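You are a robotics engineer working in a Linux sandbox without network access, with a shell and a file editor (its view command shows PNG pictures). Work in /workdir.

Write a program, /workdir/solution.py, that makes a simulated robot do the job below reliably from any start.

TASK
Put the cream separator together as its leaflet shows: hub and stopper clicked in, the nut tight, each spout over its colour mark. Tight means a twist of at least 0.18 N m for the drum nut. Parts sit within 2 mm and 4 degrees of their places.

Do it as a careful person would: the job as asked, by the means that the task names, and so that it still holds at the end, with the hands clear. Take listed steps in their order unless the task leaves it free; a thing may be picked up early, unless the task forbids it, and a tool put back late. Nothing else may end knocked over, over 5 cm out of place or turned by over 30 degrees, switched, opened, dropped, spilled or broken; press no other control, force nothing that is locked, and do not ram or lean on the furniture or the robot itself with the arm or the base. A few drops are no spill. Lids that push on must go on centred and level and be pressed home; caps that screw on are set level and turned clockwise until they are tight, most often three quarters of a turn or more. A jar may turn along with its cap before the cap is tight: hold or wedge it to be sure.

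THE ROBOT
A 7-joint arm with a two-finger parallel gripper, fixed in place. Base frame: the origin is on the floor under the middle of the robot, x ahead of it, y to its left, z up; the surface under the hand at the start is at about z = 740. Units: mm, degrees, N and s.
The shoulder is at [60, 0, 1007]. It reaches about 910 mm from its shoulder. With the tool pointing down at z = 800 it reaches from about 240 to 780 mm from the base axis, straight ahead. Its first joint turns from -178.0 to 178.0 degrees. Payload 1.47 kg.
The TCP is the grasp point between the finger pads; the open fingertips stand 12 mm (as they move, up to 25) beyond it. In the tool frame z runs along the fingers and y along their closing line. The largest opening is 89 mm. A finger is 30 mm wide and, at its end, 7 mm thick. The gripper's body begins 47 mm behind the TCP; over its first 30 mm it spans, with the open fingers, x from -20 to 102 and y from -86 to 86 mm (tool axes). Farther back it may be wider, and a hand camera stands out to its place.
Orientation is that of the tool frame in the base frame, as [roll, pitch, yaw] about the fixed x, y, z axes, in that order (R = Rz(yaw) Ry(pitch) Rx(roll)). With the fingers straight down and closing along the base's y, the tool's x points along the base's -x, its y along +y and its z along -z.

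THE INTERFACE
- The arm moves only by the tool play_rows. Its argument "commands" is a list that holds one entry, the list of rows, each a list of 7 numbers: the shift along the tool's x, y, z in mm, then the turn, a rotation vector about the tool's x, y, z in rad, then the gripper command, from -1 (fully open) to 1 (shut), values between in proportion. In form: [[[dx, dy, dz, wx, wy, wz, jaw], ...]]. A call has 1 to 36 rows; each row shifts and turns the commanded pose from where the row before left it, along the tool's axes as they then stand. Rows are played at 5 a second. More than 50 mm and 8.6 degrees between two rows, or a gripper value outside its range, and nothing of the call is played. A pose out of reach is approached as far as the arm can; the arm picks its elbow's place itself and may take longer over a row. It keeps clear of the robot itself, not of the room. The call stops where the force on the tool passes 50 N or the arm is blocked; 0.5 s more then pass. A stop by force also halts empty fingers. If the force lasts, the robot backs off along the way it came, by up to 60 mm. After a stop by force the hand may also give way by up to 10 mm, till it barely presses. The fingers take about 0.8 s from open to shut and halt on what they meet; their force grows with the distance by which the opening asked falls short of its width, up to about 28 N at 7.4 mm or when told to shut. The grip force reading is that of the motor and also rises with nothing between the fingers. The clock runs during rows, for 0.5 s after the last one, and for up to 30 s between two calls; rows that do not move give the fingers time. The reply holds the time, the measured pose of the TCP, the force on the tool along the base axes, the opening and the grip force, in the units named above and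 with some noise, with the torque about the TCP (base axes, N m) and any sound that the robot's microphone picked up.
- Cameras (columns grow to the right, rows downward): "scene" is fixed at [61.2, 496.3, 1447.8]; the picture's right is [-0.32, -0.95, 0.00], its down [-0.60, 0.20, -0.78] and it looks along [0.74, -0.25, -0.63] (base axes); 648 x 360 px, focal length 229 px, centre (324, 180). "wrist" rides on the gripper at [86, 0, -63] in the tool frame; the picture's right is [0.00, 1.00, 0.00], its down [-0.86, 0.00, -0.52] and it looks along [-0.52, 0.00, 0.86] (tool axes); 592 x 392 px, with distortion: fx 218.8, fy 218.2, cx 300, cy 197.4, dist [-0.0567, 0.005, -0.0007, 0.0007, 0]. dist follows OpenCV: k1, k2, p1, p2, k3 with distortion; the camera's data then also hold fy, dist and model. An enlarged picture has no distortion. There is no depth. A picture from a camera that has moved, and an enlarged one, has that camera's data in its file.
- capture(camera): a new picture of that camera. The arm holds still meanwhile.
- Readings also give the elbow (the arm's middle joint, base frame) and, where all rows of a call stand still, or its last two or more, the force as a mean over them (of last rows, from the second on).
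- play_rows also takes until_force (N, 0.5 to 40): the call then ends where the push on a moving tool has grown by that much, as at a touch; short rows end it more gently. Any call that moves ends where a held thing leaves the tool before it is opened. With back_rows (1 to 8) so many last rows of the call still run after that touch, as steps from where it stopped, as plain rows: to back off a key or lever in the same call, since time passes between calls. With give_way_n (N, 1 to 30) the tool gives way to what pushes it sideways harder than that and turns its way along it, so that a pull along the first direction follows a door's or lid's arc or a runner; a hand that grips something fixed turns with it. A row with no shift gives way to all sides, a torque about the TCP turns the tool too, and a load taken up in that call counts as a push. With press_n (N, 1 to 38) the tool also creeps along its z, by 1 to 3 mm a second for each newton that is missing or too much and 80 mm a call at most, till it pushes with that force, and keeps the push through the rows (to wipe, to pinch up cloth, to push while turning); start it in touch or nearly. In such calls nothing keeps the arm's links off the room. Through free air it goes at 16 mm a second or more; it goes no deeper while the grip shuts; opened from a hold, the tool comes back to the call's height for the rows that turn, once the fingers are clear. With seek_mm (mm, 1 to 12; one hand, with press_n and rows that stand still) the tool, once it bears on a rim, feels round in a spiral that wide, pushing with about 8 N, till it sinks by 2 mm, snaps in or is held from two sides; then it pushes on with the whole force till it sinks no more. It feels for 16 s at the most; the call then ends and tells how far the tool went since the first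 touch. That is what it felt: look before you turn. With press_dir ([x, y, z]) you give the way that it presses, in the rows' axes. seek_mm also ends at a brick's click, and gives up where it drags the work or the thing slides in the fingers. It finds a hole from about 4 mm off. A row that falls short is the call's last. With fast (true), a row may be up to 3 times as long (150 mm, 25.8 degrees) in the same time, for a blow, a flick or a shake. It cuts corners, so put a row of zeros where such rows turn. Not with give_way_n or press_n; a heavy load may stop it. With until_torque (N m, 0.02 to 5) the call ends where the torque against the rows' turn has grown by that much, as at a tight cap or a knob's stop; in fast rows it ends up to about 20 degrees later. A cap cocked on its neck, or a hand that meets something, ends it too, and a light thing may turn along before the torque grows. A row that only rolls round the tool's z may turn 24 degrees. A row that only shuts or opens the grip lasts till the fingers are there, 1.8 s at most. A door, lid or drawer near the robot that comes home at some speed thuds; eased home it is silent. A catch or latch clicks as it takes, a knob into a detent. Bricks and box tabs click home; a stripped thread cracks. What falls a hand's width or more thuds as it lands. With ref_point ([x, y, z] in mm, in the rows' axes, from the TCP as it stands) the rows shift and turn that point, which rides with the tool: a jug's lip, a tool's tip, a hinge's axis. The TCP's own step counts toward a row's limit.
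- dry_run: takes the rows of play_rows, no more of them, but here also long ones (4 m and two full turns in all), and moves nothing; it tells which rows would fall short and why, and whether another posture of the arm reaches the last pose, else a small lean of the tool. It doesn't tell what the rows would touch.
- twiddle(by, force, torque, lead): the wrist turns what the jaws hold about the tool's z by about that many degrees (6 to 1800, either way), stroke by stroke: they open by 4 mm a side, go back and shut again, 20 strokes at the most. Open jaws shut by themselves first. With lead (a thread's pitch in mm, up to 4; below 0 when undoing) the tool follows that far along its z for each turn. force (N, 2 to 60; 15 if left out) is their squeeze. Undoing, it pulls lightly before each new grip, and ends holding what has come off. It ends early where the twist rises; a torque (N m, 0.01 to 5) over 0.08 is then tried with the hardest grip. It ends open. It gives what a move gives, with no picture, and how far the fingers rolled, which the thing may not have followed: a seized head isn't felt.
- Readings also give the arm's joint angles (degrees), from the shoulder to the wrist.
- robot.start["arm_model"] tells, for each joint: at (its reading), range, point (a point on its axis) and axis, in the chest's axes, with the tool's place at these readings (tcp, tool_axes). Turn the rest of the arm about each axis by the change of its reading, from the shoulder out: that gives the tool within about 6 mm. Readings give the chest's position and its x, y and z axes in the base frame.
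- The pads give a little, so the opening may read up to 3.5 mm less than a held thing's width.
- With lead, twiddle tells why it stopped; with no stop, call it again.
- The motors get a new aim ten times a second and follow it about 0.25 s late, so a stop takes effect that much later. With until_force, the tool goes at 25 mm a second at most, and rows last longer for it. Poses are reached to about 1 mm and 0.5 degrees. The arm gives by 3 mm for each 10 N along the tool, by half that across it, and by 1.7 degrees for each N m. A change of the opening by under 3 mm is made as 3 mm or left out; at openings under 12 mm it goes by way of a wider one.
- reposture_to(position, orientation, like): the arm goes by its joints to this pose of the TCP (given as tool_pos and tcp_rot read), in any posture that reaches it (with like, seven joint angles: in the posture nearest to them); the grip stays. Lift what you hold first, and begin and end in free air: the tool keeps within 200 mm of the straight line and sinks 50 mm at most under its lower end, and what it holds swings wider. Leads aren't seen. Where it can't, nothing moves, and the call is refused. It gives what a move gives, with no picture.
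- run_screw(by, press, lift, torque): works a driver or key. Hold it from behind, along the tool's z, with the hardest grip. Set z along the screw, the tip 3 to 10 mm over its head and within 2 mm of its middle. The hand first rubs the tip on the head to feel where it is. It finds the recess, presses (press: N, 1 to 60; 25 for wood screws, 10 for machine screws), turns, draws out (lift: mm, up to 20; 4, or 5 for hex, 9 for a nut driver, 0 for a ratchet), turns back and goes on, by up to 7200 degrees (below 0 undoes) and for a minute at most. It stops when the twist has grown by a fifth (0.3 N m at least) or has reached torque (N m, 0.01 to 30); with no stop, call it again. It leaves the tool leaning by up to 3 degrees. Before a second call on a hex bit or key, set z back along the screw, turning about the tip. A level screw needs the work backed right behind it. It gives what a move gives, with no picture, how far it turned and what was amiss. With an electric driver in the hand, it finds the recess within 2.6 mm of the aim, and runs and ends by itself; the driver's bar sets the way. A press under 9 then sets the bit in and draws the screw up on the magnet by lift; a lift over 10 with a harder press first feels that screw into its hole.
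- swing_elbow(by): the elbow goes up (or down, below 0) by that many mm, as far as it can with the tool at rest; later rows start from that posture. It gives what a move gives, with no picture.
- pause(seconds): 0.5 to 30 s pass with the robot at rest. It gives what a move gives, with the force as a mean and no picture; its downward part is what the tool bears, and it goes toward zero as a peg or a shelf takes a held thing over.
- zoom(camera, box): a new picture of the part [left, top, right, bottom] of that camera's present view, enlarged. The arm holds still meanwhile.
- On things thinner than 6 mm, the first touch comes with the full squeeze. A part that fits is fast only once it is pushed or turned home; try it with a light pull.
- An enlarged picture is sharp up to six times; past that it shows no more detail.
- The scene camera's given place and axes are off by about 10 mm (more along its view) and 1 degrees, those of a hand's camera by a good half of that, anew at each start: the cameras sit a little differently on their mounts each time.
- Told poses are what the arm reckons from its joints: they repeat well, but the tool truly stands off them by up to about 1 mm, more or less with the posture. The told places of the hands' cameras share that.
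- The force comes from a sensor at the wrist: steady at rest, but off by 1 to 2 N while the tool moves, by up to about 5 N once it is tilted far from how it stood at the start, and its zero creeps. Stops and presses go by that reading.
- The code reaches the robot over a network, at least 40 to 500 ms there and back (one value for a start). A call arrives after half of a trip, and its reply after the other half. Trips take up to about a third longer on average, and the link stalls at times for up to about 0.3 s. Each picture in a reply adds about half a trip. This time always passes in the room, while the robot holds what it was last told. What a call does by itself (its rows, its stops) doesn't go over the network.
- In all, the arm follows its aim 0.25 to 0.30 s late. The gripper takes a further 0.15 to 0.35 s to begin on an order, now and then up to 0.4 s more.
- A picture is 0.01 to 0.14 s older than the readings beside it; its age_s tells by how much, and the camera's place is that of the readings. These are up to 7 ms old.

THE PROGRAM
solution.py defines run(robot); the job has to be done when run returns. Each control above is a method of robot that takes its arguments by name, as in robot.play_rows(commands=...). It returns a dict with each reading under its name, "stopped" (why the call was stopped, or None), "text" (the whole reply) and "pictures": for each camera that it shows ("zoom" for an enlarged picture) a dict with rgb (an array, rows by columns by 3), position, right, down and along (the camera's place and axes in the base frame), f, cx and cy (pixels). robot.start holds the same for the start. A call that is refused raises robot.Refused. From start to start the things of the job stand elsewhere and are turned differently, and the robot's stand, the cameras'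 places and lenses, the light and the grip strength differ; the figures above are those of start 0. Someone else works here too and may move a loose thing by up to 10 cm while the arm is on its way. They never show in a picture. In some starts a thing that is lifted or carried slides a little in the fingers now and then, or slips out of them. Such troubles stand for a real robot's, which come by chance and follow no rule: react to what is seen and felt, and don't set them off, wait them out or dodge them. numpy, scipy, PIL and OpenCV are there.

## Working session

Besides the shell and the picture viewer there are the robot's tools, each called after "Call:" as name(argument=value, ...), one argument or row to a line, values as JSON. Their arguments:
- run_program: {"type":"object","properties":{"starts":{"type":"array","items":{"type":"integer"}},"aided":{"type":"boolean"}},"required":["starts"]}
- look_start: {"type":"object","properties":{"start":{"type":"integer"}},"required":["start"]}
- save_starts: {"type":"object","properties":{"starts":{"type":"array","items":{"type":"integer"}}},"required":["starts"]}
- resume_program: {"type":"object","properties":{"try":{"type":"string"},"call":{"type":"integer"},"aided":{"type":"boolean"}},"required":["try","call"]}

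Start 0 reads:
time_s: 0.0
tool_pos: [380.2, -312.8, 1080.4]
tcp_rot: [179.9, -0.1, -180.0]
wrist_force: [0.0, 0.0, 0.0]
wrist_torque: [0.0, 0.0, 0.0]
grip_width: 88.7
grasp_force: 0.1
joint angles: [-21.3, -6.4, -21.5, 104.8, -2.3, 81.3, 137.7]
elbow: [68.0, -23.8, 1304.1]
chest position: [0.0, -0.0, 1007.2]
chest axes: [[1.0, -0.0002, 0.0], [0.0002, 1.0, 0.0], [0.0, 0.0, 1.0]]
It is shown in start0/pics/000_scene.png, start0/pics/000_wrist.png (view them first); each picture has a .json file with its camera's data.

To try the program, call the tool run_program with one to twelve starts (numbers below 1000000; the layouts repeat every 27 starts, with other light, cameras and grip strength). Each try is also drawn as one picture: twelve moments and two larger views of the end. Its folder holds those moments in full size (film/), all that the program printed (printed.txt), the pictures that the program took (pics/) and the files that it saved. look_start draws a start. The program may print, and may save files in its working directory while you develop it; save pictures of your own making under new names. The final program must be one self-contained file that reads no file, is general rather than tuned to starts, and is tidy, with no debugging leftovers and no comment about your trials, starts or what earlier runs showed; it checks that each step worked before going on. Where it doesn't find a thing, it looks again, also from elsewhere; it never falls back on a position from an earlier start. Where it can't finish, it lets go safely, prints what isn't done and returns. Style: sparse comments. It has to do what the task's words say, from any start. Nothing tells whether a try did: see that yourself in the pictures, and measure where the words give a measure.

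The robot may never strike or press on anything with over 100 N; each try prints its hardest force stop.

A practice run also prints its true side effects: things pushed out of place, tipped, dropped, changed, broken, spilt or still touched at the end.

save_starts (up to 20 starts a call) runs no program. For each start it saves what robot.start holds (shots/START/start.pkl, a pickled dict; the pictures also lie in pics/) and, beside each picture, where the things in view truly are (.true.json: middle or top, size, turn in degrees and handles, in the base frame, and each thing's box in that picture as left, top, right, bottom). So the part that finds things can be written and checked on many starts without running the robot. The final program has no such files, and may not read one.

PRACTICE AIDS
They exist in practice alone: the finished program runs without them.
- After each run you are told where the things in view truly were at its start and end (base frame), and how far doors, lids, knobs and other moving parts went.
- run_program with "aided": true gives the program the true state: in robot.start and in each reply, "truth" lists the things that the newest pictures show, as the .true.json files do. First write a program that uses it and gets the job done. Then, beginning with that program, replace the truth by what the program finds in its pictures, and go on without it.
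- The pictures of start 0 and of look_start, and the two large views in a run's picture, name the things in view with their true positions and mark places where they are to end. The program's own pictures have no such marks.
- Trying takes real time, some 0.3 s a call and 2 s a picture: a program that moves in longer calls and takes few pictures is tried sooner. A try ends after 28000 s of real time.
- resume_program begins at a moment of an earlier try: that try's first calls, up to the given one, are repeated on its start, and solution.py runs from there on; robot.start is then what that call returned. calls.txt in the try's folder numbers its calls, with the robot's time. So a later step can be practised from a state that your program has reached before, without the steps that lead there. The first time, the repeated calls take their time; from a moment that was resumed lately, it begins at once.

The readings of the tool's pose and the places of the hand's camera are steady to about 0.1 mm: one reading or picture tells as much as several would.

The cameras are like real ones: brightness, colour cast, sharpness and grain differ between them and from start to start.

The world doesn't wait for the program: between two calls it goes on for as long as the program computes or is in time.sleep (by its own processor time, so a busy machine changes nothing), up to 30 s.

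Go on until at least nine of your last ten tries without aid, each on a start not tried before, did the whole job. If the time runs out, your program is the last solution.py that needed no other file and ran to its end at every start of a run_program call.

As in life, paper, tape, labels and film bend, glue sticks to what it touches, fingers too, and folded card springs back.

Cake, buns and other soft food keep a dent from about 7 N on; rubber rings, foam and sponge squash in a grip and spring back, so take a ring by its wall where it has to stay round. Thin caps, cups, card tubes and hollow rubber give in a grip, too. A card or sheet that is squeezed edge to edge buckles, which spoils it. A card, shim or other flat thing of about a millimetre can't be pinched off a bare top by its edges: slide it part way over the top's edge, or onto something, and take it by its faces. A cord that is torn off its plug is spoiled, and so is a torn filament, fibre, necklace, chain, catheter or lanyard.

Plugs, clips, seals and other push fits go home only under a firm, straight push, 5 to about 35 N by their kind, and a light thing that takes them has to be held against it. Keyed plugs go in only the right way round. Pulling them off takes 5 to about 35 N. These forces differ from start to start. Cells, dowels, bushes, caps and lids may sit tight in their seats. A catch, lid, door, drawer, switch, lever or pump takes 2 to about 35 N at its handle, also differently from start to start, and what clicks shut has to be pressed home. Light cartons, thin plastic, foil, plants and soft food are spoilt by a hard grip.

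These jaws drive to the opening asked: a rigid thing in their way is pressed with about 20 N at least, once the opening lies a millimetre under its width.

```bash
cd /workdir; ls -laR . | head -50; cat start0/pics/*.json; nproc; free -g; python3 -c "import cv2, scipy, numpy; print(cv2.__version__, scipy.__version__, numpy.__version__)"; pip list 2>/dev/null
```

```text
.:
total 16
drwxr-xr-x  4 agent agent 4096 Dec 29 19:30 .
drwxr-xr-x 22 root  root  4096 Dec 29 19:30 ..
drwxr-xr-x  2 agent agent 4096 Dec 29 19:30 pics
drwxr-xr-x  3 agent agent 4096 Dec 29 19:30 start0

./pics:
total 8
drwxr-xr-x 2 agent agent 4096 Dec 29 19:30 .
drwxr-xr-x 4 agent agent 4096 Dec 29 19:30 ..

./start0:
total 12
drwxr-xr-x 3 agent agent 4096 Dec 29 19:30 .
drwxr-xr-x 4 agent agent 4096 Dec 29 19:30 ..
drwxr-xr-x 2 agent agent 4096 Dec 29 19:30 pics

./start0/pics:
total 684
drwxr-xr-x 2 agent agent   4096 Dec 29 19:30 .
drwxr-xr-x 3 agent agent   4096 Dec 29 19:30 ..
-rw-r--r-- 1 agent agent    196 Jan  1  1970 000_scene.json
-rw-r--r-- 1 agent agent 372261 Jan  1  1970 000_scene.png
-rw-r--r-- 1 agent agent    271 Jan  1  1970 000_wrist.json
-rw-r--r-- 1 agent agent 307761 Jan  1  1970 000_wrist.png
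{"position": [61.2, 496.3, 1447.8], "right": [-0.3151, -0.9491, 0.0], "down": [-0.5961, 0.1979, -0.7782], "along": [0.7385, -0.2452, -0.6281], "f": 228.7, "cx": 324.0, "cy": 180.0, "age_s": 0.053}{"position": [295.0, -313.1, 1143.5], "right": [0.0001, 1.0, 0.0034], "down": [0.8563, -0.0018, 0.5165], "along": [0.5165, 0.0029, -0.8563], "f": 218.8, "cx": 300.0, "cy": 197.4, "fy": 218.2, "dist": [-0.0567, 0.005, -0.0007, 0.0007, 0], "model": "radial", "age_s": 0.05}2
               total        used        free      shared  buff/cache   available
Mem:               3           0           3           0           0           3
Swap:              0           0           0
4.12.0 1.16.1 2.3.5
```

View /workdir/start0/pics/000_scene.png

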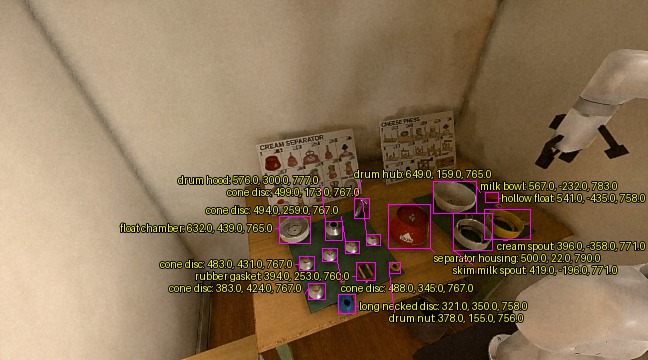

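View /workdir/start0/pics/000_wrist.png

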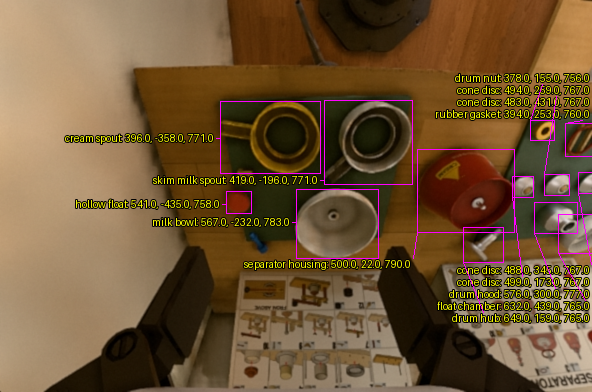

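Call:
save_starts(
  starts=[0,1,2,3,4,5,6,7,8,9,10,11,12,13,14,15,16,17,18,19],
)

```text
shots/0: start.pkl, pics/000_scene.true.json, pics/000_wrist.true.json
shots/1: start.pkl, pics/000_scene.true.json, pics/000_wrist.true.json
shots/2: start.pkl, pics/000_scene.true.json, pics/000_wrist.true.json
shots/3: start.pkl, pics/000_scene.true.json, pics/000_wrist.true.json
shots/4: start.pkl, pics/000_scene.true.json, pics/000_wrist.true.json
shots/5: start.pkl, pics/000_scene.true.json, pics/000_wrist.true.json
shots/6: start.pkl, pics/000_scene.true.json, pics/000_wrist.true.json
shots/7: start.pkl, pics/000_scene.true.json, pics/000_wrist.true.json
shots/8: start.pkl, pics/000_scene.true.json, pics/000_wrist.true.json
shots/9: start.pkl, pics/000_scene.true.json, pics/000_wrist.true.json
shots/10: start.pkl, pics/000_scene.true.json, pics/000_wrist.true.json
shots/11: start.pkl, pics/000_scene.true.json, pics/000_wrist.true.json
shots/12: start.pkl, pics/000_scene.true.json, pics/000_wrist.true.json
shots/13: start.pkl, pics/000_scene.true.json, pics/000_wrist.true.json
shots/14: start.pkl, pics/000_scene.true.json, pics/000_wrist.true.json
shots/15: start.pkl, pics/000_scene.true.json, pics/000_wrist.true.json
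shots/16: start.pkl, pics/000_scene.true.json, pics/000_wrist.true.json
shots/17: start.pkl, pics/000_scene.true.json, pics/000_wrist.true.json
shots/18: start.pkl, pics/000_scene.true.json, pics/000_wrist.true.json
shots/19: start.pkl, pics/000_scene.true.json, pics/000_wrist.true.json
```

Call:
look_start(
  start=1,
)

```text
time_s: 0.0
tool_pos: [348.8, 304.4, 1102.9]
tcp_rot: [179.9, 0.1, 180.0]
wrist_force: [0.0, 0.0, 0.0]
wrist_torque: [0.0, 0.0, 0.0]
grip_width: 88.9
grasp_force: 0.1
joint angles: [44.0, -11.1, 2.2, 106.5, 0.4, 84.5, -133.9]
elbow: [55.0, -2.0, 1305.2]
chest position: [0.1, -0.1, 1007.0]
chest axes: [[1.0, -0.0002, 0.0], [0.0002, 1.0, 0.0], [0.0, 0.0, 1.0]]
pictures: runs/002_start1/pics/000_scene.png, runs/002_start1/pics/000_wrist.png
```

```bash
cd /workdir; cat shots/0/pics/000_scene.true.json; echo; cat shots/0/pics/000_wrist.true.json; python3 -c "
import pickle
d=pickle.load(open('shots/0/start.pkl','rb'))
for k,v in d.items():
    if k!='pictures': print(k,v)
for k,v in d['pictures'].items():
    print(k,{a:(b if a!='rgb' else b.shape) for a,b in v.items()})
"
```

```text
{"time_s": 0.0, "things": [{"name": "separator housing", "centre": [500.0, 22.0, 790.0], "size": [152.0, 153.0, 100.0], "yaw": -88.0, "tilt": 0, "foot_top_z": [740.0, 840.0], "box": [388, 204, 430, 248]}, {"name": "rubber gasket", "centre": [394.0, 253.0, 760.0], "size": [62.0, 62.0, 4.0], "yaw": -86.0, "tilt": 0, "foot_top_z": [758.0, 762.0], "box": [356, 262, 375, 280]}, {"name": "cone disc", "centre": [483.0, 431.0, 767.0], "size": [50.0, 50.0, 18.0], "yaw": -86.0, "tilt": 0, "foot_top_z": [758.0, 776.0], "box": [299, 256, 314, 270]}, {"name": "cone disc", "centre": [488.0, 345.0, 767.0], "size": [50.0, 50.0, 18.0], "yaw": -86.0, "tilt": 0, "foot_top_z": [758.0,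 776.0], "box": [322, 248, 337, 261]}, {"name": "cone disc", "centre": [494.0, 259.0, 767.0], "size": [50.0, 50.0, 18.0], "yaw": -86.0, "tilt": 0, "foot_top_z": [758.0, 776.0], "box": [345, 241, 359, 253]}, {"name": "cone disc", "centre": [499.0, 173.0, 767.0], "size": [50.0, 50.0, 18.0], "yaw": -86.0, "tilt": 0, "foot_top_z": [758.0, 776.0], "box": [366, 234, 380, 245]}, {"name": "cone disc", "centre": [383.0, 424.0, 767.0], "size": [50.0, 50.0, 18.0], "yaw": -86.0, "tilt": 0, "foot_top_z": [758.0, 776.0], "box": [308, 283, 325, 299]}, {"name": "long necked disc", "centre": [321.0, 350.0, 758.0], "size": [50.0, 50.0, 24.0], "yaw": 26.0, "tilt": 15, "foot_top_z": [738.0, 778.0], "box": [338, 294, 355, 313]}, {"name": "drum hood", "centre": [576.0, 300.0, 777.0], "size": [62.0, 62.0, 54.0], "yaw": -124.0, "tilt": 0, "foot_top_z": [750.0, 804.0], "box": [325, 221, 342, 240]}, {"name": "skim milk spout", "centre": [419.0, -196.0, 771.0], "size": [115.0, 170.0, 42.0], "yaw": 50.0, "tilt": 0, "foot_top_z": [750.0, 792.0], "box": [453, 213, 492, 250]}, {"name": "cream spout", "centre": [396.0, -358.0, 771.0], "size": [115.0, 170.0, 42.0], "yaw": -8.0, "tilt": 0, "foot_top_z": [750.0, 792.0], "box": [484, 209, 530, 239]}, {"name": "float chamber", "centre": [632.0, 439.0, 765.0], "size": [115.0, 115.0, 32.0], "yaw": 68.0, "tilt": 8, "foot_top_z": [739.0, 791.0], "box": [279, 216, 310, 243]}, {"name": "hollow float", "centre": [541.0, -435.0, 758.0], "size": [48.0, 48.0, 16.0], "yaw": -53.0, "tilt": 0, "foot_top_z": [750.0, 766.0], "box": [485, 192, 498, 202]}, {"name": "milk bowl", "centre": [567.0, -232.0, 783.0], "size": [160.0, 160.0, 66.0], "yaw": -88.0, "tilt": 0, "foot_top_z": [750.0, 816.0], "box": [433, 181, 476, 213]}, {"name": "drum hub", "centre": [649.0, 159.0, 765.0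], "size": [62.0, 62.0, 80.0], "yaw": 137.0, "tilt": 100, "foot_top_z": [727.0, 802.0], "box": [354, 198, 369, 218]}, {"name": "drum nut", "centre": [378.0, 155.0, 756.0], "size": [34.0, 34.0, 12.0], "yaw": 79.0, "tilt": 0, "foot_top_z": [750.0, 762.0], "box": [389, 262, 400, 273]}]}
{"time_s": 0.0, "things": [{"name": "separator housing", "centre": [500.0, 22.0, 790.0], "size": [152.0, 153.0, 100.0], "yaw": -88.0, "tilt": 0, "foot_top_z": [740.0, 840.0], "box": [417, 149, 514, 232]}, {"name": "rubber gasket", "centre": [394.0, 253.0, 760.0], "size": [62.0, 62.0, 4.0], "yaw": -86.0, "tilt": 0, "foot_top_z": [758.0, 762.0], "box": [565, 123, 600, 156]}, {"name": "cone disc", "centre": [483.0, 431.0, 767.0], "size": [50.0, 50.0, 18.0], "yaw": -86.0, "tilt": 0, "foot_top_z": [758.0, 776.0], "box": [610, 182, 613, 190]}, {"name": "cone disc", "centre": [488.0, 345.0, 767.0], "size": [50.0, 50.0, 18.0], "yaw": -86.0, "tilt": 0, "foot_top_z": [758.0, 776.0], "box": [578, 172, 604, 193]}, {"name": "cone disc", "centre": [494.0, 259.0, 767.0], "size": [50.0, 50.0, 18.0], "yaw": -86.0, "tilt": 0, "foot_top_z": [758.0, 776.0], "box": [544, 174, 569, 195]}, {"name": "cone disc", "centre": [499.0, 173.0, 767.0], "size": [50.0, 50.0, 18.0], "yaw": -86.0, "tilt": 0, "foot_top_z": [758.0, 776.0], "box": [512, 176, 533, 197]}, {"name": "cone disc", "centre": [383.0, 424.0, 767.0], "size": [50.0, 50.0, 18.0], "yaw": -86.0, "tilt": 0, "foot_top_z": [758.0, 776.0]}, {"name": "long necked disc", "centre": [321.0, 350.0, 758.0], "size": [50.0, 50.0, 24.0], "yaw": 26.0, "tilt": 15, "foot_top_z": [738.0, 778.0]}, {"name": "drum hood", "centre": [576.0, 300.0, 777.0], "size": [62.0, 62.0, 54.0], "yaw": -124.0, "tilt": 0, "foot_top_z": [750.0, 804.0], "box": [534, 202, 577, 233]}, {"name": "skim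 milk spout", "centre": [419.0, -196.0, 771.0], "size": [115.0, 170.0, 42.0], "yaw": 50.0, "tilt": 0, "foot_top_z": [750.0, 792.0], "box": [324, 100, 412, 184]}, {"name": "cream spout", "centre": [396.0, -358.0, 771.0], "size": [115.0, 170.0, 42.0], "yaw": -8.0, "tilt": 0, "foot_top_z": [750.0, 792.0], "box": [220, 101, 320, 173]}, {"name": "float chamber", "centre": [632.0, 439.0, 765.0], "size": [115.0, 115.0, 32.0], "yaw": 68.0, "tilt": 8, "foot_top_z": [739.0, 791.0], "box": [558, 214, 613, 253]}, {"name": "hollow float", "centre": [541.0, -435.0, 758.0], "size": [48.0, 48.0, 16.0], "yaw": -53.0, "tilt": 0, "foot_top_z": [750.0, 766.0], "box": [226, 191, 251, 213]}, {"name": "milk bowl", "centre": [567.0, -232.0, 783.0], "size": [160.0, 160.0, 66.0], "yaw": -88.0, "tilt": 0, "foot_top_z": [750.0, 816.0], "box": [296, 189, 378, 258]}, {"name": "drum hub", "centre": [649.0, 159.0, 765.0], "size": [62.0, 62.0, 80.0], "yaw": 137.0, "tilt": 100, "foot_top_z": [727.0, 802.0], "box": [463, 227, 503, 262]}, {"name": "drum nut", "centre": [378.0, 155.0, 756.0], "size": [34.0, 34.0, 12.0], "yaw": 79.0, "tilt": 0, "foot_top_z": [750.0, 762.0], "box": [530, 120, 554, 140]}]}stopped None
text time_s: 0.0
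tool_pos: [380.2, -312.8, 1080.4]
tcp_rot: [179.9, -0.1, -180.0]
wrist_force: [0.0, 0.0, 0.0]
wrist_torque: [0.0, 0.0, 0.0]
grip_width: 88.7
grasp_force: 0.1
joint angles: [-21.3, -6.4, -21.5, 104.8, -2.3, 81.3, 137.7]
elbow: [68.0, -23.8, 1304.1]
chest position: [0.0, -0.0, 1007.2]
chest axes: [[1.0, -0.0002, 0.0], [0.0002, 1.0, 0.0], [0.0, 0.0, 1.0]]
time_s 0.0
tool_pos [380.2, -312.8, 1080.4]
tcp_rot [179.9, -0.1, -180.0]
wrist_force [0.0, 0.0, 0.0]
wrist_torque [0.0, 0.0, 0.0]
grip_width 88.7
grasp_force 0.1
joint angles [-21.3, -6.4, -21.5, 104.8, -2.3, 81.3, 137.7]
elbow [68.0, -23.8, 1304.1]
chest position [0.0, -0.0, 1007.2]
chest axes [[1.0, -0.0002, 0.0], [0.0002, 1.0, 0.0], [0.0, 0.0, 1.0]]
arm_model {'at': [-21.31, -6.43, -21.49, 104.84, -2.32, 81.28, 137.71], 'range': [[-175.0, 175.0], [-116.0, 118.0], [-175.0, 175.0], [-3.0, 181.0], [-175.0, 175.0], [-95.0, 178.0], [-175.0, 175.0]], 'point': [[60.0, 0.0, 0.0], [60.0, 0.0, 0.0], [29.4, 11.9, 291.2], [67.6, -23.6, 296.6], [324.5, -261.9, 320.5], [324.5, -261.9, 320.5], [380.6, -312.8, 223.3]], 'axis': [[0.0, 0.0, 1.0], [0.3635, 0.9316, 0.0], [-0.1044, 0.0407, 0.9937], [0.6774, 0.7345, 0.0411], [0.7306, -0.6652, -0.1538], [0.6733, 0.7393, 0.001], [-0.0009, 0.0022, -1.0]], 'slides': [False, False, False, False, False, False, False], 'tcp': [380.5, -312.5, 73.5], 'tool_axes': [[-1.0, 0.0006, 0.0009], [0.0006, 1.0, 0.0022], [-0.0009, 0.0022, -1.0]]}
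scene {'position': array([  61.2,  496.3, 1447.8]), 'right': array([-0.3151, -0.9491,  0.    ]), 'down': array([-0.5961,  0.1979, -0.7782]), 'along': array([ 0.7385, -0.2452, -0.6281]), 'f': 228.7, 'cx': 324.0, 'cy': 180.0, 'age_s': 0.053, 'rgb': (360, 648, 3)}
wrist {'position': array([ 295. , -313.1, 1143.5]), 'right': array([1.0e-04, 1.0e+00, 3.4e-03]), 'down': array([ 0.8563, -0.0018,  0.5165]), 'along': array([ 0.5165,  0.0029, -0.8563]), 'f': 218.8, 'cx': 300.0, 'cy': 197.4, 'fy': 218.2, 'dist': array([-0.0567,  0.005 , -0.0007,  0.0007,  0.    ]), 'model': 'radial', 'age_s': 0.05, 'rgb': (392, 592, 3)}
```

View /workdir/runs/002_start1/pics/000_scene.png

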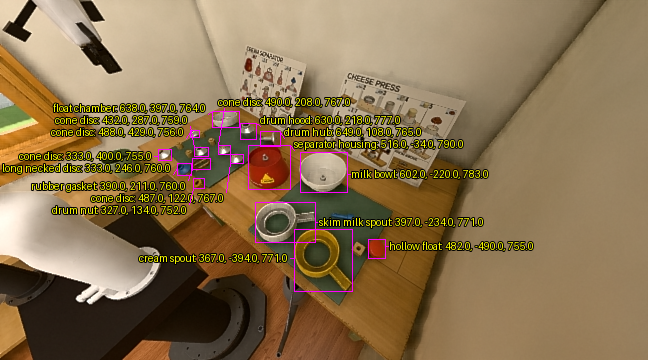

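View /workdir/runs/002_start1/pics/000_wrist.png

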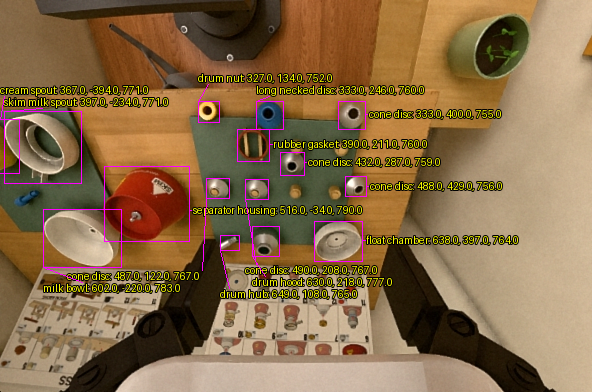

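Call:
save_starts(
  starts=[20,21,22,23,24,25,26,27,28,29],
)

```text
shots/20: start.pkl, pics/000_scene.true.json, pics/000_wrist.true.json
shots/21: start.pkl, pics/000_scene.true.json, pics/000_wrist.true.json
shots/22: start.pkl, pics/000_scene.true.json, pics/000_wrist.true.json
shots/23: start.pkl, pics/000_scene.true.json, pics/000_wrist.true.json
shots/24: start.pkl, pics/000_scene.true.json, pics/000_wrist.true.json
shots/25: start.pkl, pics/000_scene.true.json, pics/000_wrist.true.json
shots/26: start.pkl, pics/000_scene.true.json, pics/000_wrist.true.json
shots/27: start.pkl, pics/000_scene.true.json, pics/000_wrist.true.json
shots/28: start.pkl, pics/000_scene.true.json, pics/000_wrist.true.json
shots/29: start.pkl, pics/000_scene.true.json, pics/000_wrist.true.json
```

```bash
cd /workdir; cat > summ.py <<'E'
import json,pickle,sys
for s in range(0,30):
    d=pickle.load(open(f'shots/{s}/start.pkl','rb'))
    t=json.load(open(f'shots/{s}/pics/000_scene.true.json'))['things']
    print('start',s,d['tool_pos'],d['pictures']['scene']['position'],d['pictures']['scene']['f'],d['chest position'], len(t))
    for x in t:
        print('   %-18s %s %s yaw %d tilt %d'%(x['name'],[int(v) for v in x['centre']],[int(v) for v in x['size']] if s<1 else '',x['yaw'],x['tilt']))
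E
python3 summ.py | head -330
```

```text
start 0 [380.2, -312.8, 1080.4] [  61.2  496.3 1447.8] 228.7 [0.0, -0.0, 1007.2] 16
   separator housing  [500, 22, 790] [152, 153, 100] yaw -88 tilt 0
   rubber gasket      [394, 253, 760] [62, 62, 4] yaw -86 tilt 0
   cone disc          [483, 431, 767] [50, 50, 18] yaw -86 tilt 0
   cone disc          [488, 345, 767] [50, 50, 18] yaw -86 tilt 0
   cone disc          [494, 259, 767] [50, 50, 18] yaw -86 tilt 0
   cone disc          [499, 173, 767] [50, 50, 18] yaw -86 tilt 0
   cone disc          [383, 424, 767] [50, 50, 18] yaw -86 tilt 0
   long necked disc   [321, 350, 758] [50, 50, 24] yaw 26 tilt 15
   drum hood          [576, 300, 777] [62, 62, 54] yaw -124 tilt 0
   skim milk spout    [419, -196, 771] [115, 170, 42] yaw 50 tilt 0
   cream spout        [396, -358, 771] [115, 170, 42] yaw -8 tilt 0
   float chamber      [632, 439, 765] [115, 115, 32] yaw 68 tilt 8
   hollow float       [541, -435, 758] [48, 48, 16] yaw -53 tilt 0
   milk bowl          [567, -232, 783] [160, 160, 66] yaw -88 tilt 0
   drum hub           [649, 159, 765] [62, 62, 80] yaw 137 tilt 100
   drum nut           [378, 155, 756] [34, 34, 12] yaw 79 tilt 0
start 1 [348.8, 304.4, 1102.9] [ 228.  -494.1 1286.9] 193.0 [0.1, -0.1, 1007.0] 16
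   separator housing  [516, -34, 790]  yaw -91 tilt 0
   rubber gasket      [390, 211, 760]  yaw -92 tilt 0
   cone disc          [488, 429, 756]  yaw 9 tilt 16
   cone disc          [432, 287, 759]  yaw 18 tilt 0
   cone disc          [490, 208, 767]  yaw -92 tilt 0
   cone disc          [487, 122, 767]  yaw -92 tilt 0
   cone disc          [333, 400, 755]  yaw -23 tilt 16
   long necked disc   [333, 246, 760]  yaw 51 tilt 20
   drum hood          [630, 218, 777]  yaw 22 tilt 0
   skim milk spout    [397, -234, 771]  yaw 48 tilt 0
   cream spout        [367, -394, 771]  yaw -10 tilt 0
   float chamber      [638, 397, 764]  yaw 108 tilt 8
   hollow float       [482, -490, 755]  yaw -85 tilt 20
   milk bowl          [602, -220, 783]  yaw -89 tilt 0
   drum hub           [649, 108, 765]  yaw 117 tilt 100
   drum nut           [327, 134, 752]  yaw 107 tilt 23
start 2 [418.2, -273.2, 1049.3] [  56.  -491.4 1286.5] 295.1 [0.0, -0.0, 1006.9] 16
   separator housing  [490, -35, 790]  yaw -90 tilt 0
   rubber gasket      [398, 212, 760]  yaw -94 tilt 0
   cone disc          [612, 189, 759]  yaw 62 tilt 0
   cone disc          [504, 291, 767]  yaw -94 tilt 0
   cone disc          [341, 296, 756]  yaw 105 tilt 16
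   cone disc          [523, 94, 759]  yaw -94 tilt 0
   cone disc          [375, 429, 755]  yaw 66 tilt 15
   long necked disc   [583, 290, 762]  yaw -19 tilt 0
   drum hood          [500, 214, 777]  yaw -15 tilt 0
   skim milk spout    [396, -234, 771]  yaw 47 tilt 0
   cream spout        [366, -394, 771]  yaw -11 tilt 0
   float chamber      [645, 399, 764]  yaw -89 tilt 9
   hollow float       [506, -428, 758]  yaw -96 tilt 0
   milk bowl          [542, -278, 783]  yaw -91 tilt 0
   drum hub           [631, 115, 764]  yaw 120 tilt 100
   drum nut           [380, 88, 755]  yaw -38 tilt 37
start 3 [374.0, 272.7, 1092.8] [ 401.   646.7 1443.6] 193.0 [-0.1, 0.0, 1006.9] 16
   separator housing  [421, 381, 790]  yaw 50 tilt 0
   rubber gasket      [153, 451, 760]  yaw -46 tilt 0
   cone disc          [143, 652, 759]  yaw -82 tilt 0
   cone disc          [2, 546, 759]  yaw -64 tilt 0
   cone disc          [194, 540, 759]  yaw 116 tilt 0
   cone disc          [285, 458, 767]  yaw -46 tilt 0
   cone disc          [26, 627, 757]  yaw 42 tilt 20
   long necked disc   [250, 596, 762]  yaw 121 tilt 0
   drum hood          [341, 640, 777]  yaw -142 tilt 0
   skim milk spout    [493, 155, 771]  yaw 94 tilt 0
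   cream spout        [589, 23, 771]  yaw 36 tilt 0
   float chamber      [277, 727, 765]  yaw -137 tilt 10
   hollow float       [822, 174, 756]  yaw -10 tilt 22
   milk bowl          [665, 291, 783]  yaw 49 tilt 0
   drum hub           [396, 576, 764]  yaw 73 tilt 115
   drum nut           [235, 323, 746]  yaw -16 tilt 0
start 4 [352.6, 300.1, 1104.1] [ 400.8  491.7 1285.7] 213.8 [0.1, -0.1, 1006.9] 16
   separator housing  [540, 23, 790]  yaw -87 tilt 0
   rubber gasket      [435, 253, 760]  yaw -91 tilt 0
   cone disc          [530, 472, 756]  yaw 69 tilt 16
   cone disc          [524, 380, 759]  yaw -173 tilt 0
   cone disc          [535, 251, 767]  yaw -91 tilt 0
   cone disc          [534, 165, 767]  yaw -91 tilt 0
   cone disc          [380, 448, 755]  yaw -25 tilt 15
   long necked disc   [454, 304, 762]  yaw 29 tilt 0
   drum hood          [658, 259, 777]  yaw 170 tilt 0
   skim milk spout    [527, -178, 771]  yaw 37 tilt 0
   cream spout        [467, -330, 771]  yaw -21 tilt 0
   float chamber      [683, 401, 766]  yaw 25 tilt 0
   hollow float       [715, -418, 758]  yaw -34 tilt 0
   milk bowl          [716, -263, 783]  yaw -10 tilt 0
   drum hub           [762, 136, 759]  yaw -6 tilt 108
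   drum nut           [379, 149, 754]  yaw -37 tilt 34
start 5 [385.0, 71.1, 1064.1] [  54.7  496.  1444.5] 204.3 [-0.0, -0.0, 1006.8] 16
   separator housing  [295, 392, 790]  yaw -41 tilt 0
   rubber gasket      [73, 493, 760]  yaw -42 tilt 0
   cone disc          [10, 682, 767]  yaw -41 tilt 0
   cone disc          [32, 595, 759]  yaw -158 tilt 0
   cone disc          [125, 519, 763]  yaw 141 tilt 10
   cone disc          [203, 511, 767]  yaw -41 tilt 0
   cone disc          [235, 596, 759]  yaw -107 tilt 0
   long necked disc   [24, 461, 760]  yaw -167 tilt 22
   drum hood          [200, 728, 777]  yaw 59 tilt 0
   skim milk spout    [399, 190, 771]  yaw 90 tilt 0
   cream spout        [528, 1, 771]  yaw 30 tilt 0
   float chamber      [93, 807, 763]  yaw -12 tilt 7
   hollow float       [599, 193, 758]  yaw 167 tilt 0
   milk bowl          [581, 356, 781]  yaw 45 tilt 10
   drum hub           [314, 629, 765]  yaw -128 tilt 100
   drum nut           [107, 437, 756]  yaw -121 tilt 0
start 6 [368.7, 386.4, 1113.7] [  52.1  492.7 1444.2] 239.1 [-0.1, -0.1, 1007.1] 16
   separator housing  [590, 65, 790]  yaw -90 tilt 0
   rubber gasket      [487, 313, 760]  yaw -86 tilt 0
   cone disc          [608, 548, 755]  yaw -24 tilt 14
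   cone disc          [581, 406, 767]  yaw -86 tilt 0
   cone disc          [637, 338, 759]  yaw -180 tilt 0
   cone disc          [560, 214, 759]  yaw -89 tilt 0
   cone disc          [436, 479, 759]  yaw -81 tilt 0
   long necked disc   [481, 399, 770]  yaw -86 tilt 0
   drum hood          [780, 335, 773]  yaw 160 tilt 12
   skim milk spout    [538, -135, 771]  yaw 53 tilt 0
   cream spout        [523, -297, 771]  yaw -5 tilt 0
   float chamber      [757, 489, 764]  yaw 45 tilt 9
   hollow float       [681, -320, 758]  yaw -172 tilt 0
   milk bowl          [747, -166, 783]  yaw 87 tilt 0
   drum hub           [699, 250, 770]  yaw 33 tilt 108
   drum nut           [467, 198, 756]  yaw 42 tilt 0
start 7 [354.7, 399.2, 1094.5] [  55.7  652.3 1283.6] 193.0 [-0.0, 0.1, 1007.0] 16
   separator housing  [314, 419, 790]  yaw -44 tilt 0
   rubber gasket      [93, 532, 760]  yaw -48 tilt 0
   cone disc          [-38, 692, 759]  yaw 78 tilt 0
   cone disc          [108, 662, 767]  yaw -48 tilt 0
   cone disc          [166, 599, 767]  yaw -48 tilt 0
   cone disc          [224, 535, 767]  yaw -48 tilt 0
   cone disc          [58, 487, 758]  yaw -5 tilt 23
   long necked disc   [35, 595, 770]  yaw -48 tilt 0
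   drum hood          [239, 682, 777]  yaw -48 tilt 0
   skim milk spout    [392, 235, 771]  yaw -44 tilt 0
   cream spout        [539, 80, 771]  yaw -134 tilt 0
   float chamber      [190, 792, 766]  yaw 123 tilt 0
   hollow float       [716, 281, 756]  yaw -124 tilt 24
   milk bowl          [603, 399, 782]  yaw -54 tilt 10
   drum hub           [308, 645, 770]  yaw 168 tilt 108
   drum nut           [138, 394, 751]  yaw 55 tilt 20
start 8 [246.5, 325.0, 1043.3] [ 225.4  645.6 1284.9] 196.8 [0.1, 0.1, 1007.0] 16
   separator housing  [442, 322, 790]  yaw -45 tilt 0
   rubber gasket      [208, 419, 760]  yaw -40 tilt 0
   cone disc          [187, 365, 758]  yaw -169 tilt 22
   cone disc          [31, 512, 756]  yaw -33 tilt 19
   cone disc          [237, 569, 759]  yaw -54 tilt 0
   cone disc          [338, 441, 767]  yaw -40 tilt 0
   cone disc          [92, 587, 759]  yaw 2 tilt 0
   long necked disc   [105, 454, 762]  yaw 115 tilt 0
   drum hood          [365, 652, 775]  yaw -168 tilt 18
   skim milk spout    [543, 151, 771]  yaw 92 tilt 0
   cream spout        [633, 15, 771]  yaw 34 tilt 0
   float chamber      [250, 753, 762]  yaw -153 tilt 7
   hollow float       [802, 41, 754]  yaw -169 tilt 18
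   milk bowl          [714, 280, 783]  yaw -140 tilt 0
   drum hub           [477, 560, 764]  yaw 18 tilt 116
   drum nut           [300, 340, 756]  yaw 31 tilt 0
start 9 [191.5, 428.6, 1018.5] [ 396.7  646.3 1443. ] 296.7 [0.2, -0.0, 1007.0] 16
   separator housing  [371, 393, 790]  yaw -45 tilt 0
   rubber gasket      [134, 483, 760]  yaw -45 tilt 0
   cone disc          [189, 691, 759]  yaw 47 tilt 0
   cone disc          [143, 614, 767]  yaw -45 tilt 0
   cone disc          [203, 553, 767]  yaw -45 tilt 0
   cone disc          [265, 455, 759]  yaw -125 tilt 0
   cone disc          [20, 646, 759]  yaw -132 tilt 0
   long necked disc   [86, 449, 760]  yaw -149 tilt 22
   drum hood          [302, 693, 777]  yaw 118 tilt 0
   skim milk spout    [464, 177, 771]  yaw 97 tilt 0
   cream spout        [568, 51, 771]  yaw 39 tilt 0
   float chamber      [163, 825, 762]  yaw 36 tilt 6
   hollow float       [792, 169, 756]  yaw 24 tilt 22
   milk bowl          [591, 261, 783]  yaw -41 tilt 0
   drum hub           [384, 641, 764]  yaw 64 tilt 116
   drum nut           [181, 397, 756]  yaw 75 tilt 0
start 10 [317.7, 359.9, 1038.2] [ 404.3  494.8 1444.9] 286.5 [-0.0, -0.0, 1007.0] 16
   separator housing  [490, 15, 790]  yaw -90 tilt 0
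   rubber gasket      [425, 274, 760]  yaw -96 tilt 0
   cone disc          [515, 483, 757]  yaw -14 tilt 19
   cone disc          [483, 264, 759]  yaw 27 tilt 0
   cone disc          [580, 252, 759]  yaw 170 tilt 0
   cone disc          [516, 178, 767]  yaw -96 tilt 0
   cone disc          [401, 478, 756]  yaw -75 tilt 16
   long necked disc   [434, 360, 770]  yaw -96 tilt 0
   drum hood          [669, 258, 777]  yaw 104 tilt 0
   skim milk spout    [402, -219, 771]  yaw 54 tilt 0
   cream spout        [391, -382, 771]  yaw -4 tilt 0
   float chamber      [659, 441, 766]  yaw 85 tilt 0
   hollow float       [670, -381, 754]  yaw 86 tilt 17
   milk bowl          [552, -245, 783]  yaw -84 tilt 0
   drum hub           [626, 171, 790]  yaw -96 tilt 0
   drum nut           [398, 161, 756]  yaw -117 tilt 0
start 11 [457.6, 44.7, 1099.8] [  56.4  490.8 1288.2] 236.7 [-0.1, -0.1, 1006.9] 16
   separator housing  [458, 61, 790]  yaw -92 tilt 0
   rubber gasket      [384, 297, 760]  yaw -90 tilt 0
   cone disc          [383, 298, 767]  yaw -124 tilt 0
   cone disc          [571, 323, 759]  yaw 2 tilt 0
   cone disc          [526, 392, 759]  yaw 6 tilt 0
   cone disc          [485, 211, 767]  yaw -90 tilt 0
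   cone disc          [473, 521, 755]  yaw 48 tilt 15
   long necked disc   [385, 383, 770]  yaw -90 tilt 0
   drum hood          [653, 316, 777]  yaw -73 tilt 0
   skim milk spout    [431, -113, 771]  yaw -90 tilt 0
   cream spout        [422, -281, 771]  yaw -13 tilt 0
   float chamber      [669, 471, 763]  yaw -58 tilt 7
   hollow float       [661, -395, 754]  yaw -24 tilt 16
   milk bowl          [663, -167, 783]  yaw 7 tilt 0
   drum hub           [637, 203, 765]  yaw 122 tilt 100
   drum nut           [325, 196, 752]  yaw 6 tilt 23
start 12 [388.2, -3.7, 1069.1] [  57.3  491.8 1287.9] 249.5 [-0.0, -0.0, 1007.0] 16
   separator housing  [548, 118, 790]  yaw -91 tilt 0
   rubber gasket      [435, 347, 760]  yaw -90 tilt 0
   cone disc          [535, 519, 767]  yaw -90 tilt 0
   cone disc          [497, 449, 759]  yaw -15 tilt 0
   cone disc          [497, 353, 759]  yaw 128 tilt 0
   cone disc          [598, 274, 759]  yaw 149 tilt 0
   cone disc          [418, 574, 755]  yaw -6 tilt 14
   long necked disc   [396, 441, 762]  yaw 148 tilt 0
   drum hood          [592, 394, 777]  yaw 52 tilt 0
   skim milk spout    [481, -97, 771]  yaw 44 tilt 0
   cream spout        [442, -256, 771]  yaw -14 tilt 0
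   float chamber      [679, 526, 765]  yaw 22 tilt 7
   hollow float       [584, -338, 758]  yaw 161 tilt 0
   milk bowl          [711, -134, 783]  yaw -78 tilt 0
   drum hub           [681, 242, 765]  yaw -160 tilt 100
   drum nut           [418, 216, 752]  yaw -8 tilt 25
start 13 [440.9, 301.4, 1017.0] [ 218.2 -485.8 1293.5] 221.0 [-0.2, 0.0, 1006.9] 16
   separator housing  [422, 375, 790]  yaw -44 tilt 0
   rubber gasket      [168, 438, 760]  yaw -43 tilt 0
   cone disc          [291, 571, 759]  yaw -56 tilt 0
   cone disc          [211, 540, 759]  yaw 77 tilt 0
   cone disc          [299, 453, 767]  yaw -43 tilt 0
   cone disc          [13, 503, 757]  yaw -114 tilt 20
   long necked disc   [105, 497, 770]  yaw -43 tilt 0
   drum hood          [346, 655, 775]  yaw -9 tilt 18
   skim milk spout    [495, 156, 771]  yaw 98 tilt 0
   cream spout        [600, 31, 771]  yaw 40 tilt 0
   float chamber      [178, 741, 764]  yaw 104 tilt 9
   hollow float       [765, 139, 758]  yaw -148 tilt 0
   milk bowl          [621, 241, 783]  yaw -40 tilt 0
   drum hub           [371, 537, 790]  yaw -43 tilt 0
   drum nut           [226, 337, 756]  yaw -155 tilt 0
   milk stopper       [774, 227, 755]  yaw 9 tilt 98
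start 14 [26.2, 425.1, 1045.9] [ 219.2  645.2 1442.1] 230.8 [0.0, -0.1, 1006.9] 16
   separator housing  [321, 353, 790]  yaw -38 tilt 0
   rubber gasket      [98, 447, 760]  yaw -45 tilt 0
   cone disc          [5, 643, 759]  yaw 85 tilt 0
   cone disc          [201, 705, 759]  yaw 123 tilt 0
   cone disc          [168, 518, 767]  yaw -45 tilt 0
   cone disc          [229, 457, 767]  yaw -45 tilt 0
   cone disc          [45, 423, 758]  yaw 134 tilt 23
   long necked disc   [142, 592, 762]  yaw 59 tilt 0
   drum hood          [237, 624, 777]  yaw 121 tilt 0
   skim milk spout    [427, 170, 771]  yaw 94 tilt 0
   cream spout        [522, 38, 771]  yaw 36 tilt 0
   float chamber      [85, 754, 764]  yaw 120 tilt 8
   hollow float       [730, 215, 755]  yaw 32 tilt 20
   milk bowl          [559, 246, 783]  yaw -44 tilt 0
   drum hub           [387, 585, 760]  yaw 10 tilt 108
   drum nut           [134, 343, 756]  yaw 144 tilt 0
start 15 [390.5, 248.5, 1060.0] [ 399.9  642.5 1285.3] 193.0 [0.0, -0.1, 1006.8] 16
   separator housing  [407, 357, 790]  yaw -45 tilt 0
   rubber gasket      [169, 449, 760]  yaw -41 tilt 0
   cone disc          [106, 637, 767]  yaw -41 tilt 0
   cone disc          [140, 556, 759]  yaw 15 tilt 0
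   cone disc          [375, 645, 755]  yaw 141 tilt 16
   cone disc          [278, 420, 759]  yaw 158 tilt 0
   cone disc          [34, 607, 759]  yaw -142 tilt 0
   long necked disc   [101, 469, 762]  yaw 100 tilt 0
   drum hood          [233, 511, 777]  yaw 112 tilt 0
   skim milk spout    [520, 171, 771]  yaw 88 tilt 0
   cream spout        [601, 29, 771]  yaw 30 tilt 0
   float chamber      [220, 690, 766]  yaw 120 tilt 0
   hollow float       [763, 132, 758]  yaw 152 tilt 0
   milk bowl          [707, 274, 783]  yaw -57 tilt 0
   drum hub           [433, 547, 759]  yaw -85 tilt 108
   drum nut           [202, 378, 756]  yaw 33 tilt 0
start 16 [399.4, -342.1, 1082.6] [ 397.1  493.  1445.3] 193.0 [0.0, -0.1, 1006.9] 16
   separator housing  [440, -35, 790]  yaw -90 tilt 0
   rubber gasket      [327, 206, 760]  yaw -85 tilt 0
   cone disc          [372, 424, 758]  yaw 100 tilt 22
   cone disc          [468, 311, 759]  yaw 116 tilt 0
   cone disc          [356, 303, 759]  yaw -126 tilt 0
   cone disc          [469, 111, 759]  yaw 157 tilt 0
   cone disc          [455, 390, 759]  yaw -165 tilt 0
   long necked disc   [277, 238, 762]  yaw -88 tilt 0
   drum hood          [558, 207, 777]  yaw -124 tilt 0
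   skim milk spout    [379, -227, 771]  yaw 46 tilt 0
   cream spout        [345, -386, 771]  yaw -12 tilt 0
   float chamber      [590, 358, 765]  yaw -73 tilt 11
   hollow float       [612, -469, 756]  yaw 100 tilt 23
   milk bowl          [602, -245, 783]  yaw -15 tilt 0
   drum hub           [569, 119, 765]  yaw -174 tilt 100
   drum nut           [304, 78, 755]  yaw -23 tilt 37
start 17 [446.3, 242.2, 1089.0] [ 219.4 -490.5 1445.6] 226.8 [-0.2, 0.0, 1007.1] 16
   separator housing  [484, 377, 790]  yaw -45 tilt 0
   rubber gasket      [237, 467, 760]  yaw -48 tilt 0
   cone disc          [202, 411, 755]  yaw 166 tilt 16
   cone disc          [254, 598, 767]  yaw -48 tilt 0
   cone disc          [311, 534, 767]  yaw -48 tilt 0
   cone disc          [403, 500, 759]  yaw -98 tilt 0
   cone disc          [158, 655, 759]  yaw -38 tilt 0
   long necked disc   [180, 532, 770]  yaw -48 tilt 0
   drum hood          [407, 623, 777]  yaw -26 tilt 0
   skim milk spout    [561, 171, 771]  yaw 91 tilt 0
   cream spout        [649, 34, 771]  yaw 33 tilt 0
   float chamber      [321, 734, 766]  yaw -85 tilt 0
   hollow float       [787, 134, 758]  yaw -32 tilt 0
   milk bowl          [696, 241, 783]  yaw -47 tilt 0
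   drum hub           [531, 559, 764]  yaw -4 tilt 116
   drum nut           [293, 404, 756]  yaw -48 tilt 0
start 18 [461.1, 125.8, 1018.9] [  50.8  492.3 1445.3] 262.3 [-0.1, 0.1, 1007.1] 16
   separator housing  [538, 76, 790]  yaw 85 tilt 0
   rubber gasket      [431, 296, 760]  yaw -90 tilt 0
   cone disc          [613, 319, 759]  yaw 96 tilt 0
   cone disc          [372, 370, 757]  yaw 108 tilt 19
   cone disc          [530, 338, 759]  yaw -141 tilt 0
   cone disc          [531, 210, 767]  yaw -90 tilt 0
   cone disc          [399, 515, 755]  yaw 73 tilt 16
   long necked disc   [480, 471, 762]  yaw -8 tilt 0
   drum hood          [698, 326, 777]  yaw -161 tilt 0
   skim milk spout    [469, -133, 771]  yaw 51 tilt 0
   cream spout        [449, -295, 771]  yaw -7 tilt 0
   float chamber      [669, 506, 763]  yaw -28 tilt 8
   hollow float       [708, -357, 758]  yaw -2 tilt 0
   milk bowl          [617, -166, 783]  yaw -87 tilt 0
   drum hub           [684, 173, 759]  yaw 178 tilt 108
   drum nut           [390, 176, 756]  yaw -152 tilt 1
start 19 [393.3, 360.8, 1060.3] [  48.8  490.9 1445.3] 193.0 [-0.2, 0.0, 1007.0] 16
   separator housing  [446, 19, 790]  yaw -89 tilt 0
   rubber gasket      [318, 256, 760]  yaw -90 tilt 0
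   cone disc          [355, 328, 759]  yaw 1 tilt 0
   cone disc          [419, 341, 767]  yaw -90 tilt 0
   cone disc          [418, 255, 767]  yaw -90 tilt 0
   cone disc          [417, 169, 767]  yaw -90 tilt 0Exception ignored on flushing sys.stdout:
BrokenPipeError: [Errno 32] Broken pipe
```

```bash
cd /workdir; mkdir -p dev; cat > dev/base.py <<'E'
import numpy as np, cv2, pickle
from scipy.spatial.transform import Rotation as Rot

def rpy(v): return Rot.from_euler('xyz', v, degrees=True).as_matrix()
def down(yaw, pitch=0):
    # tool x points along azimuth yaw
    c, s = np.cos(np.radians(yaw)), np.sin(np.radians(yaw))
    R = np.array([[c, s, 0], [s, -c, 0], [0, 0, -1.]])
    return R @ Rot.from_euler('y', pitch, degrees=True).as_matrix()

class Arm:
    def __init__(s, robot):
        s.r = robot; s.take(robot.start); s.jaw = -1.
    def take(s, d):
        s.d = d
        if 'tool_pos' in d:
            s.p = np.array(d['tool_pos'], float); s.R = rpy(d['tcp_rot'])
        return d
    def rows(s, p, R, jaw=None, step=45., ang=8.):
        if jaw is None: jaw = s.jaw
        p = np.array(p, float)
        rv = Rot.from_matrix(s.R.T @ R).as_rotvec()
        n = int(max(1, np.ceil(np.linalg.norm(p - s.p) / step), np.ceil(np.degrees(np.linalg.norm(rv)) / ang)))
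        out = []; Rc = s.R
        for i in range(n):
            out.append(list(Rc.T @ (p - s.p) / n) + list(rv / n) + [jaw])
            Rc = Rc @ Rot.from_rotvec(rv / n).as_matrix()
        return [[float(x) for x in r] for r in out]
    def go(s, p, R=None, jaw=None, step=45., **kw):
        if R is None: R = s.R
        if jaw is not None: s.jaw = jaw
        rows = s.rows(p, R, step=step)
        for i in range(0, len(rows), 36):
            d = s.take(s.r.play_rows(commands=[rows[i:i + 36]], **kw))
        return d
E
cat dev/base.py > solution.py; cat >> solution.py <<'E'
def run(robot):
    a = Arm(robot)
    d = robot.zoom(camera='scene', box=[250,120,370,220]); print(d['text'])
    d = robot.zoom(camera='scene', box=[380,195,440,255]); print(d['text'])
    d = a.go([480, 230, 1000], down(180, -25)); print(d['text'], d.keys(), d['pictures'].keys())
    d = robot.capture(camera='wrist'); print(d['text'])
    d = a.go([560, 230, 950], down(180, -35)); print(d['text'])
    d = robot.capture(camera='wrist'); print(d['text'])
E
```

```text
(no output)
```

Call:
run_program(
  starts=[0],
  aided=true,
)

```text
start 0: the program ran to its end; ended at 8 s after 6 calls; force stops 0; side effects: none; picture: runs/004_start0/film.png
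truly, at the start (base frame, mm): separator housing middle [500.0, 22.0, 790.0], turned -88.0 degrees; rubber gasket middle [394.0, 253.0, 760.0], turned -86.0 degrees; cone disc middle [483.0, 431.0, 767.0], turned -86.0 degrees; cone disc middle [488.0, 345.0, 767.0], turned -86.0 degrees; cone disc middle [494.0, 259.0, 767.0], turned -86.0 degrees; cone disc middle [499.0, 173.0, 767.0], turned -86.0 degrees; cone disc middle [383.0, 424.0, 767.0], turned -86.0 degrees; long necked disc middle [321.0, 350.0, 758.0], turned 26.0 degrees; drum hood middle [576.0, 300.0, 777.0], turned -124.0 degrees; skim milk spout middle [419.0, -196.0, 771.0], turned 50.0 degrees; cream spout middle [396.0, -358.0, 771.0], turned -8.0 degrees; float chamber middle [632.0, 439.0, 765.0], turned 68.0 degrees; hollow float middle [541.0, -435.0, 758.0], turned -53.0 degrees; milk bowl middle [567.0, -232.0, 783.0], turned -88.0 degrees; drum hub middle [649.0, 159.0, 765.0], turned 137.0 degrees; drum nut middle [378.0, 155.0, 756.0], turned 79.0 degrees
truly, at the end (base frame, mm): separator housing middle [500.0, 22.0, 790.0], turned -88.0 degrees; rubber gasket middle [394.0, 253.0, 760.0], turned -86.0 degrees; cone disc middle [483.0, 431.0, 767.0], turned -86.0 degrees; cone disc middle [488.0, 345.0, 767.0], turned -86.0 degrees; cone disc middle [494.0, 259.0, 767.0], turned -86.0 degrees; cone disc middle [499.0, 173.0, 767.0], turned -86.0 degrees; cone disc middle [383.0, 424.0, 767.0], turned -86.0 degrees; long necked disc middle [321.0, 350.0, 758.0], turned 26.0 degrees; drum hood middle [576.0, 300.0, 777.0], turned -124.0 degrees; skim milk spout middle [419.0, -196.0, 771.0], turned 50.0 degrees; cream spout middle [396.0, -358.0, 771.0], turned -8.0 degrees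; float chamber middle [632.0, 439.0, 765.0], turned 68.0 degrees; hollow float middle [541.0, -435.0, 758.0], turned -53.0 degrees; milk bowl middle [567.0, -232.0, 783.0], turned -88.0 degrees; drum hub middle [649.0, 159.0, 765.0], turned 137.0 degrees; milk stopper middle [658.0, -404.0, 755.0], turned -39.0 degrees
3.60 times; it has an f, cx and cy of its own
6.00 times; it has an f, cx and cy of its own
time_s: 5.6
tool_pos: [481.1, 229.3, 1000.7]
tcp_rot: [-179.9, 25.1, 179.9]
wrist_force: [0.3, -0.2, -0.3]
wrist_torque: [0.01, 0.03, 0.02]
grip_width: 88.7
grasp_force: 0.0
joint angles: [-62.5, -76.6, 65.1, 127.4, 70.4, 76.4, 164.6]
elbow: [-26.9, 270.2, 1095.9]
joints allow a turn about the tool's z of: [10.0, -20.0]
chest position: [0.0, -0.0, 1007.2]
chest axes: [[1.0, 0.0, 0.0], [0.0, 1.0, 0.0], [0.0, 0.0, 1.0]] dict_keys(['stopped', 'text', 'time_s', 'tool_pos', 'tcp_rot', 'wrist_force', 'wrist_torque', 'grip_width', 'grasp_force', 'joint angles', 'elbow', "joints allow a turn about the tool's z of", 'chest position', 'chest axes', 'truth', 'pictures']) dict_keys([])
taken
time_s: 7.9
tool_pos: [559.7, 230.9, 950.3]
tcp_rot: [179.9, 35.0, -179.9]
wrist_force: [0.1, -0.3, -0.2]
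wrist_torque: [0.02, 0.0, 0.04]
grip_width: 88.7
grasp_force: 0.0
joint angles: [-70.6, -80.5, 77.8, 125.5, 86.8, 61.0, 159.6]
elbow: [12.9, 288.1, 1067.0]
joints allow a turn about the tool's z of: [10.0, -360.0]
chest position: [0.0, -0.0, 1007.2]
chest axes: [[1.0, 0.0, 0.0], [0.0, 1.0, 0.0], [0.0, 0.0, 1.0]]
taken
```

```bash
cd /workdir; ls -R runs/004_start0; cat runs/004_start0/calls.txt
```

```text
runs/004_start0:
calls.txt
film
film.png
pics
printed.txt
solution.py

runs/004_start0/film:
00_0s.png
01_0s.png
02_0s.png
03_6s.png
04_6s.png
05_6s.png
06_6s.png
07_6s.png
08_6s.png
09_8s.png
10_8s.png
11_8s.png

runs/004_start0/pics:
000_scene.json
000_scene.png
000_wrist.json
000_wrist.png
001_zoom.json
001_zoom.png
002_zoom.json
002_zoom.png
005_wrist.json
005_wrist.png
007_wrist.json
007_wrist.png
1 0.1 s zoom
2 0.3 s zoom
3 5.6 s play_rows
4 5.7 s capture
5 7.9 s play_rows
6 8.0 s capture
```

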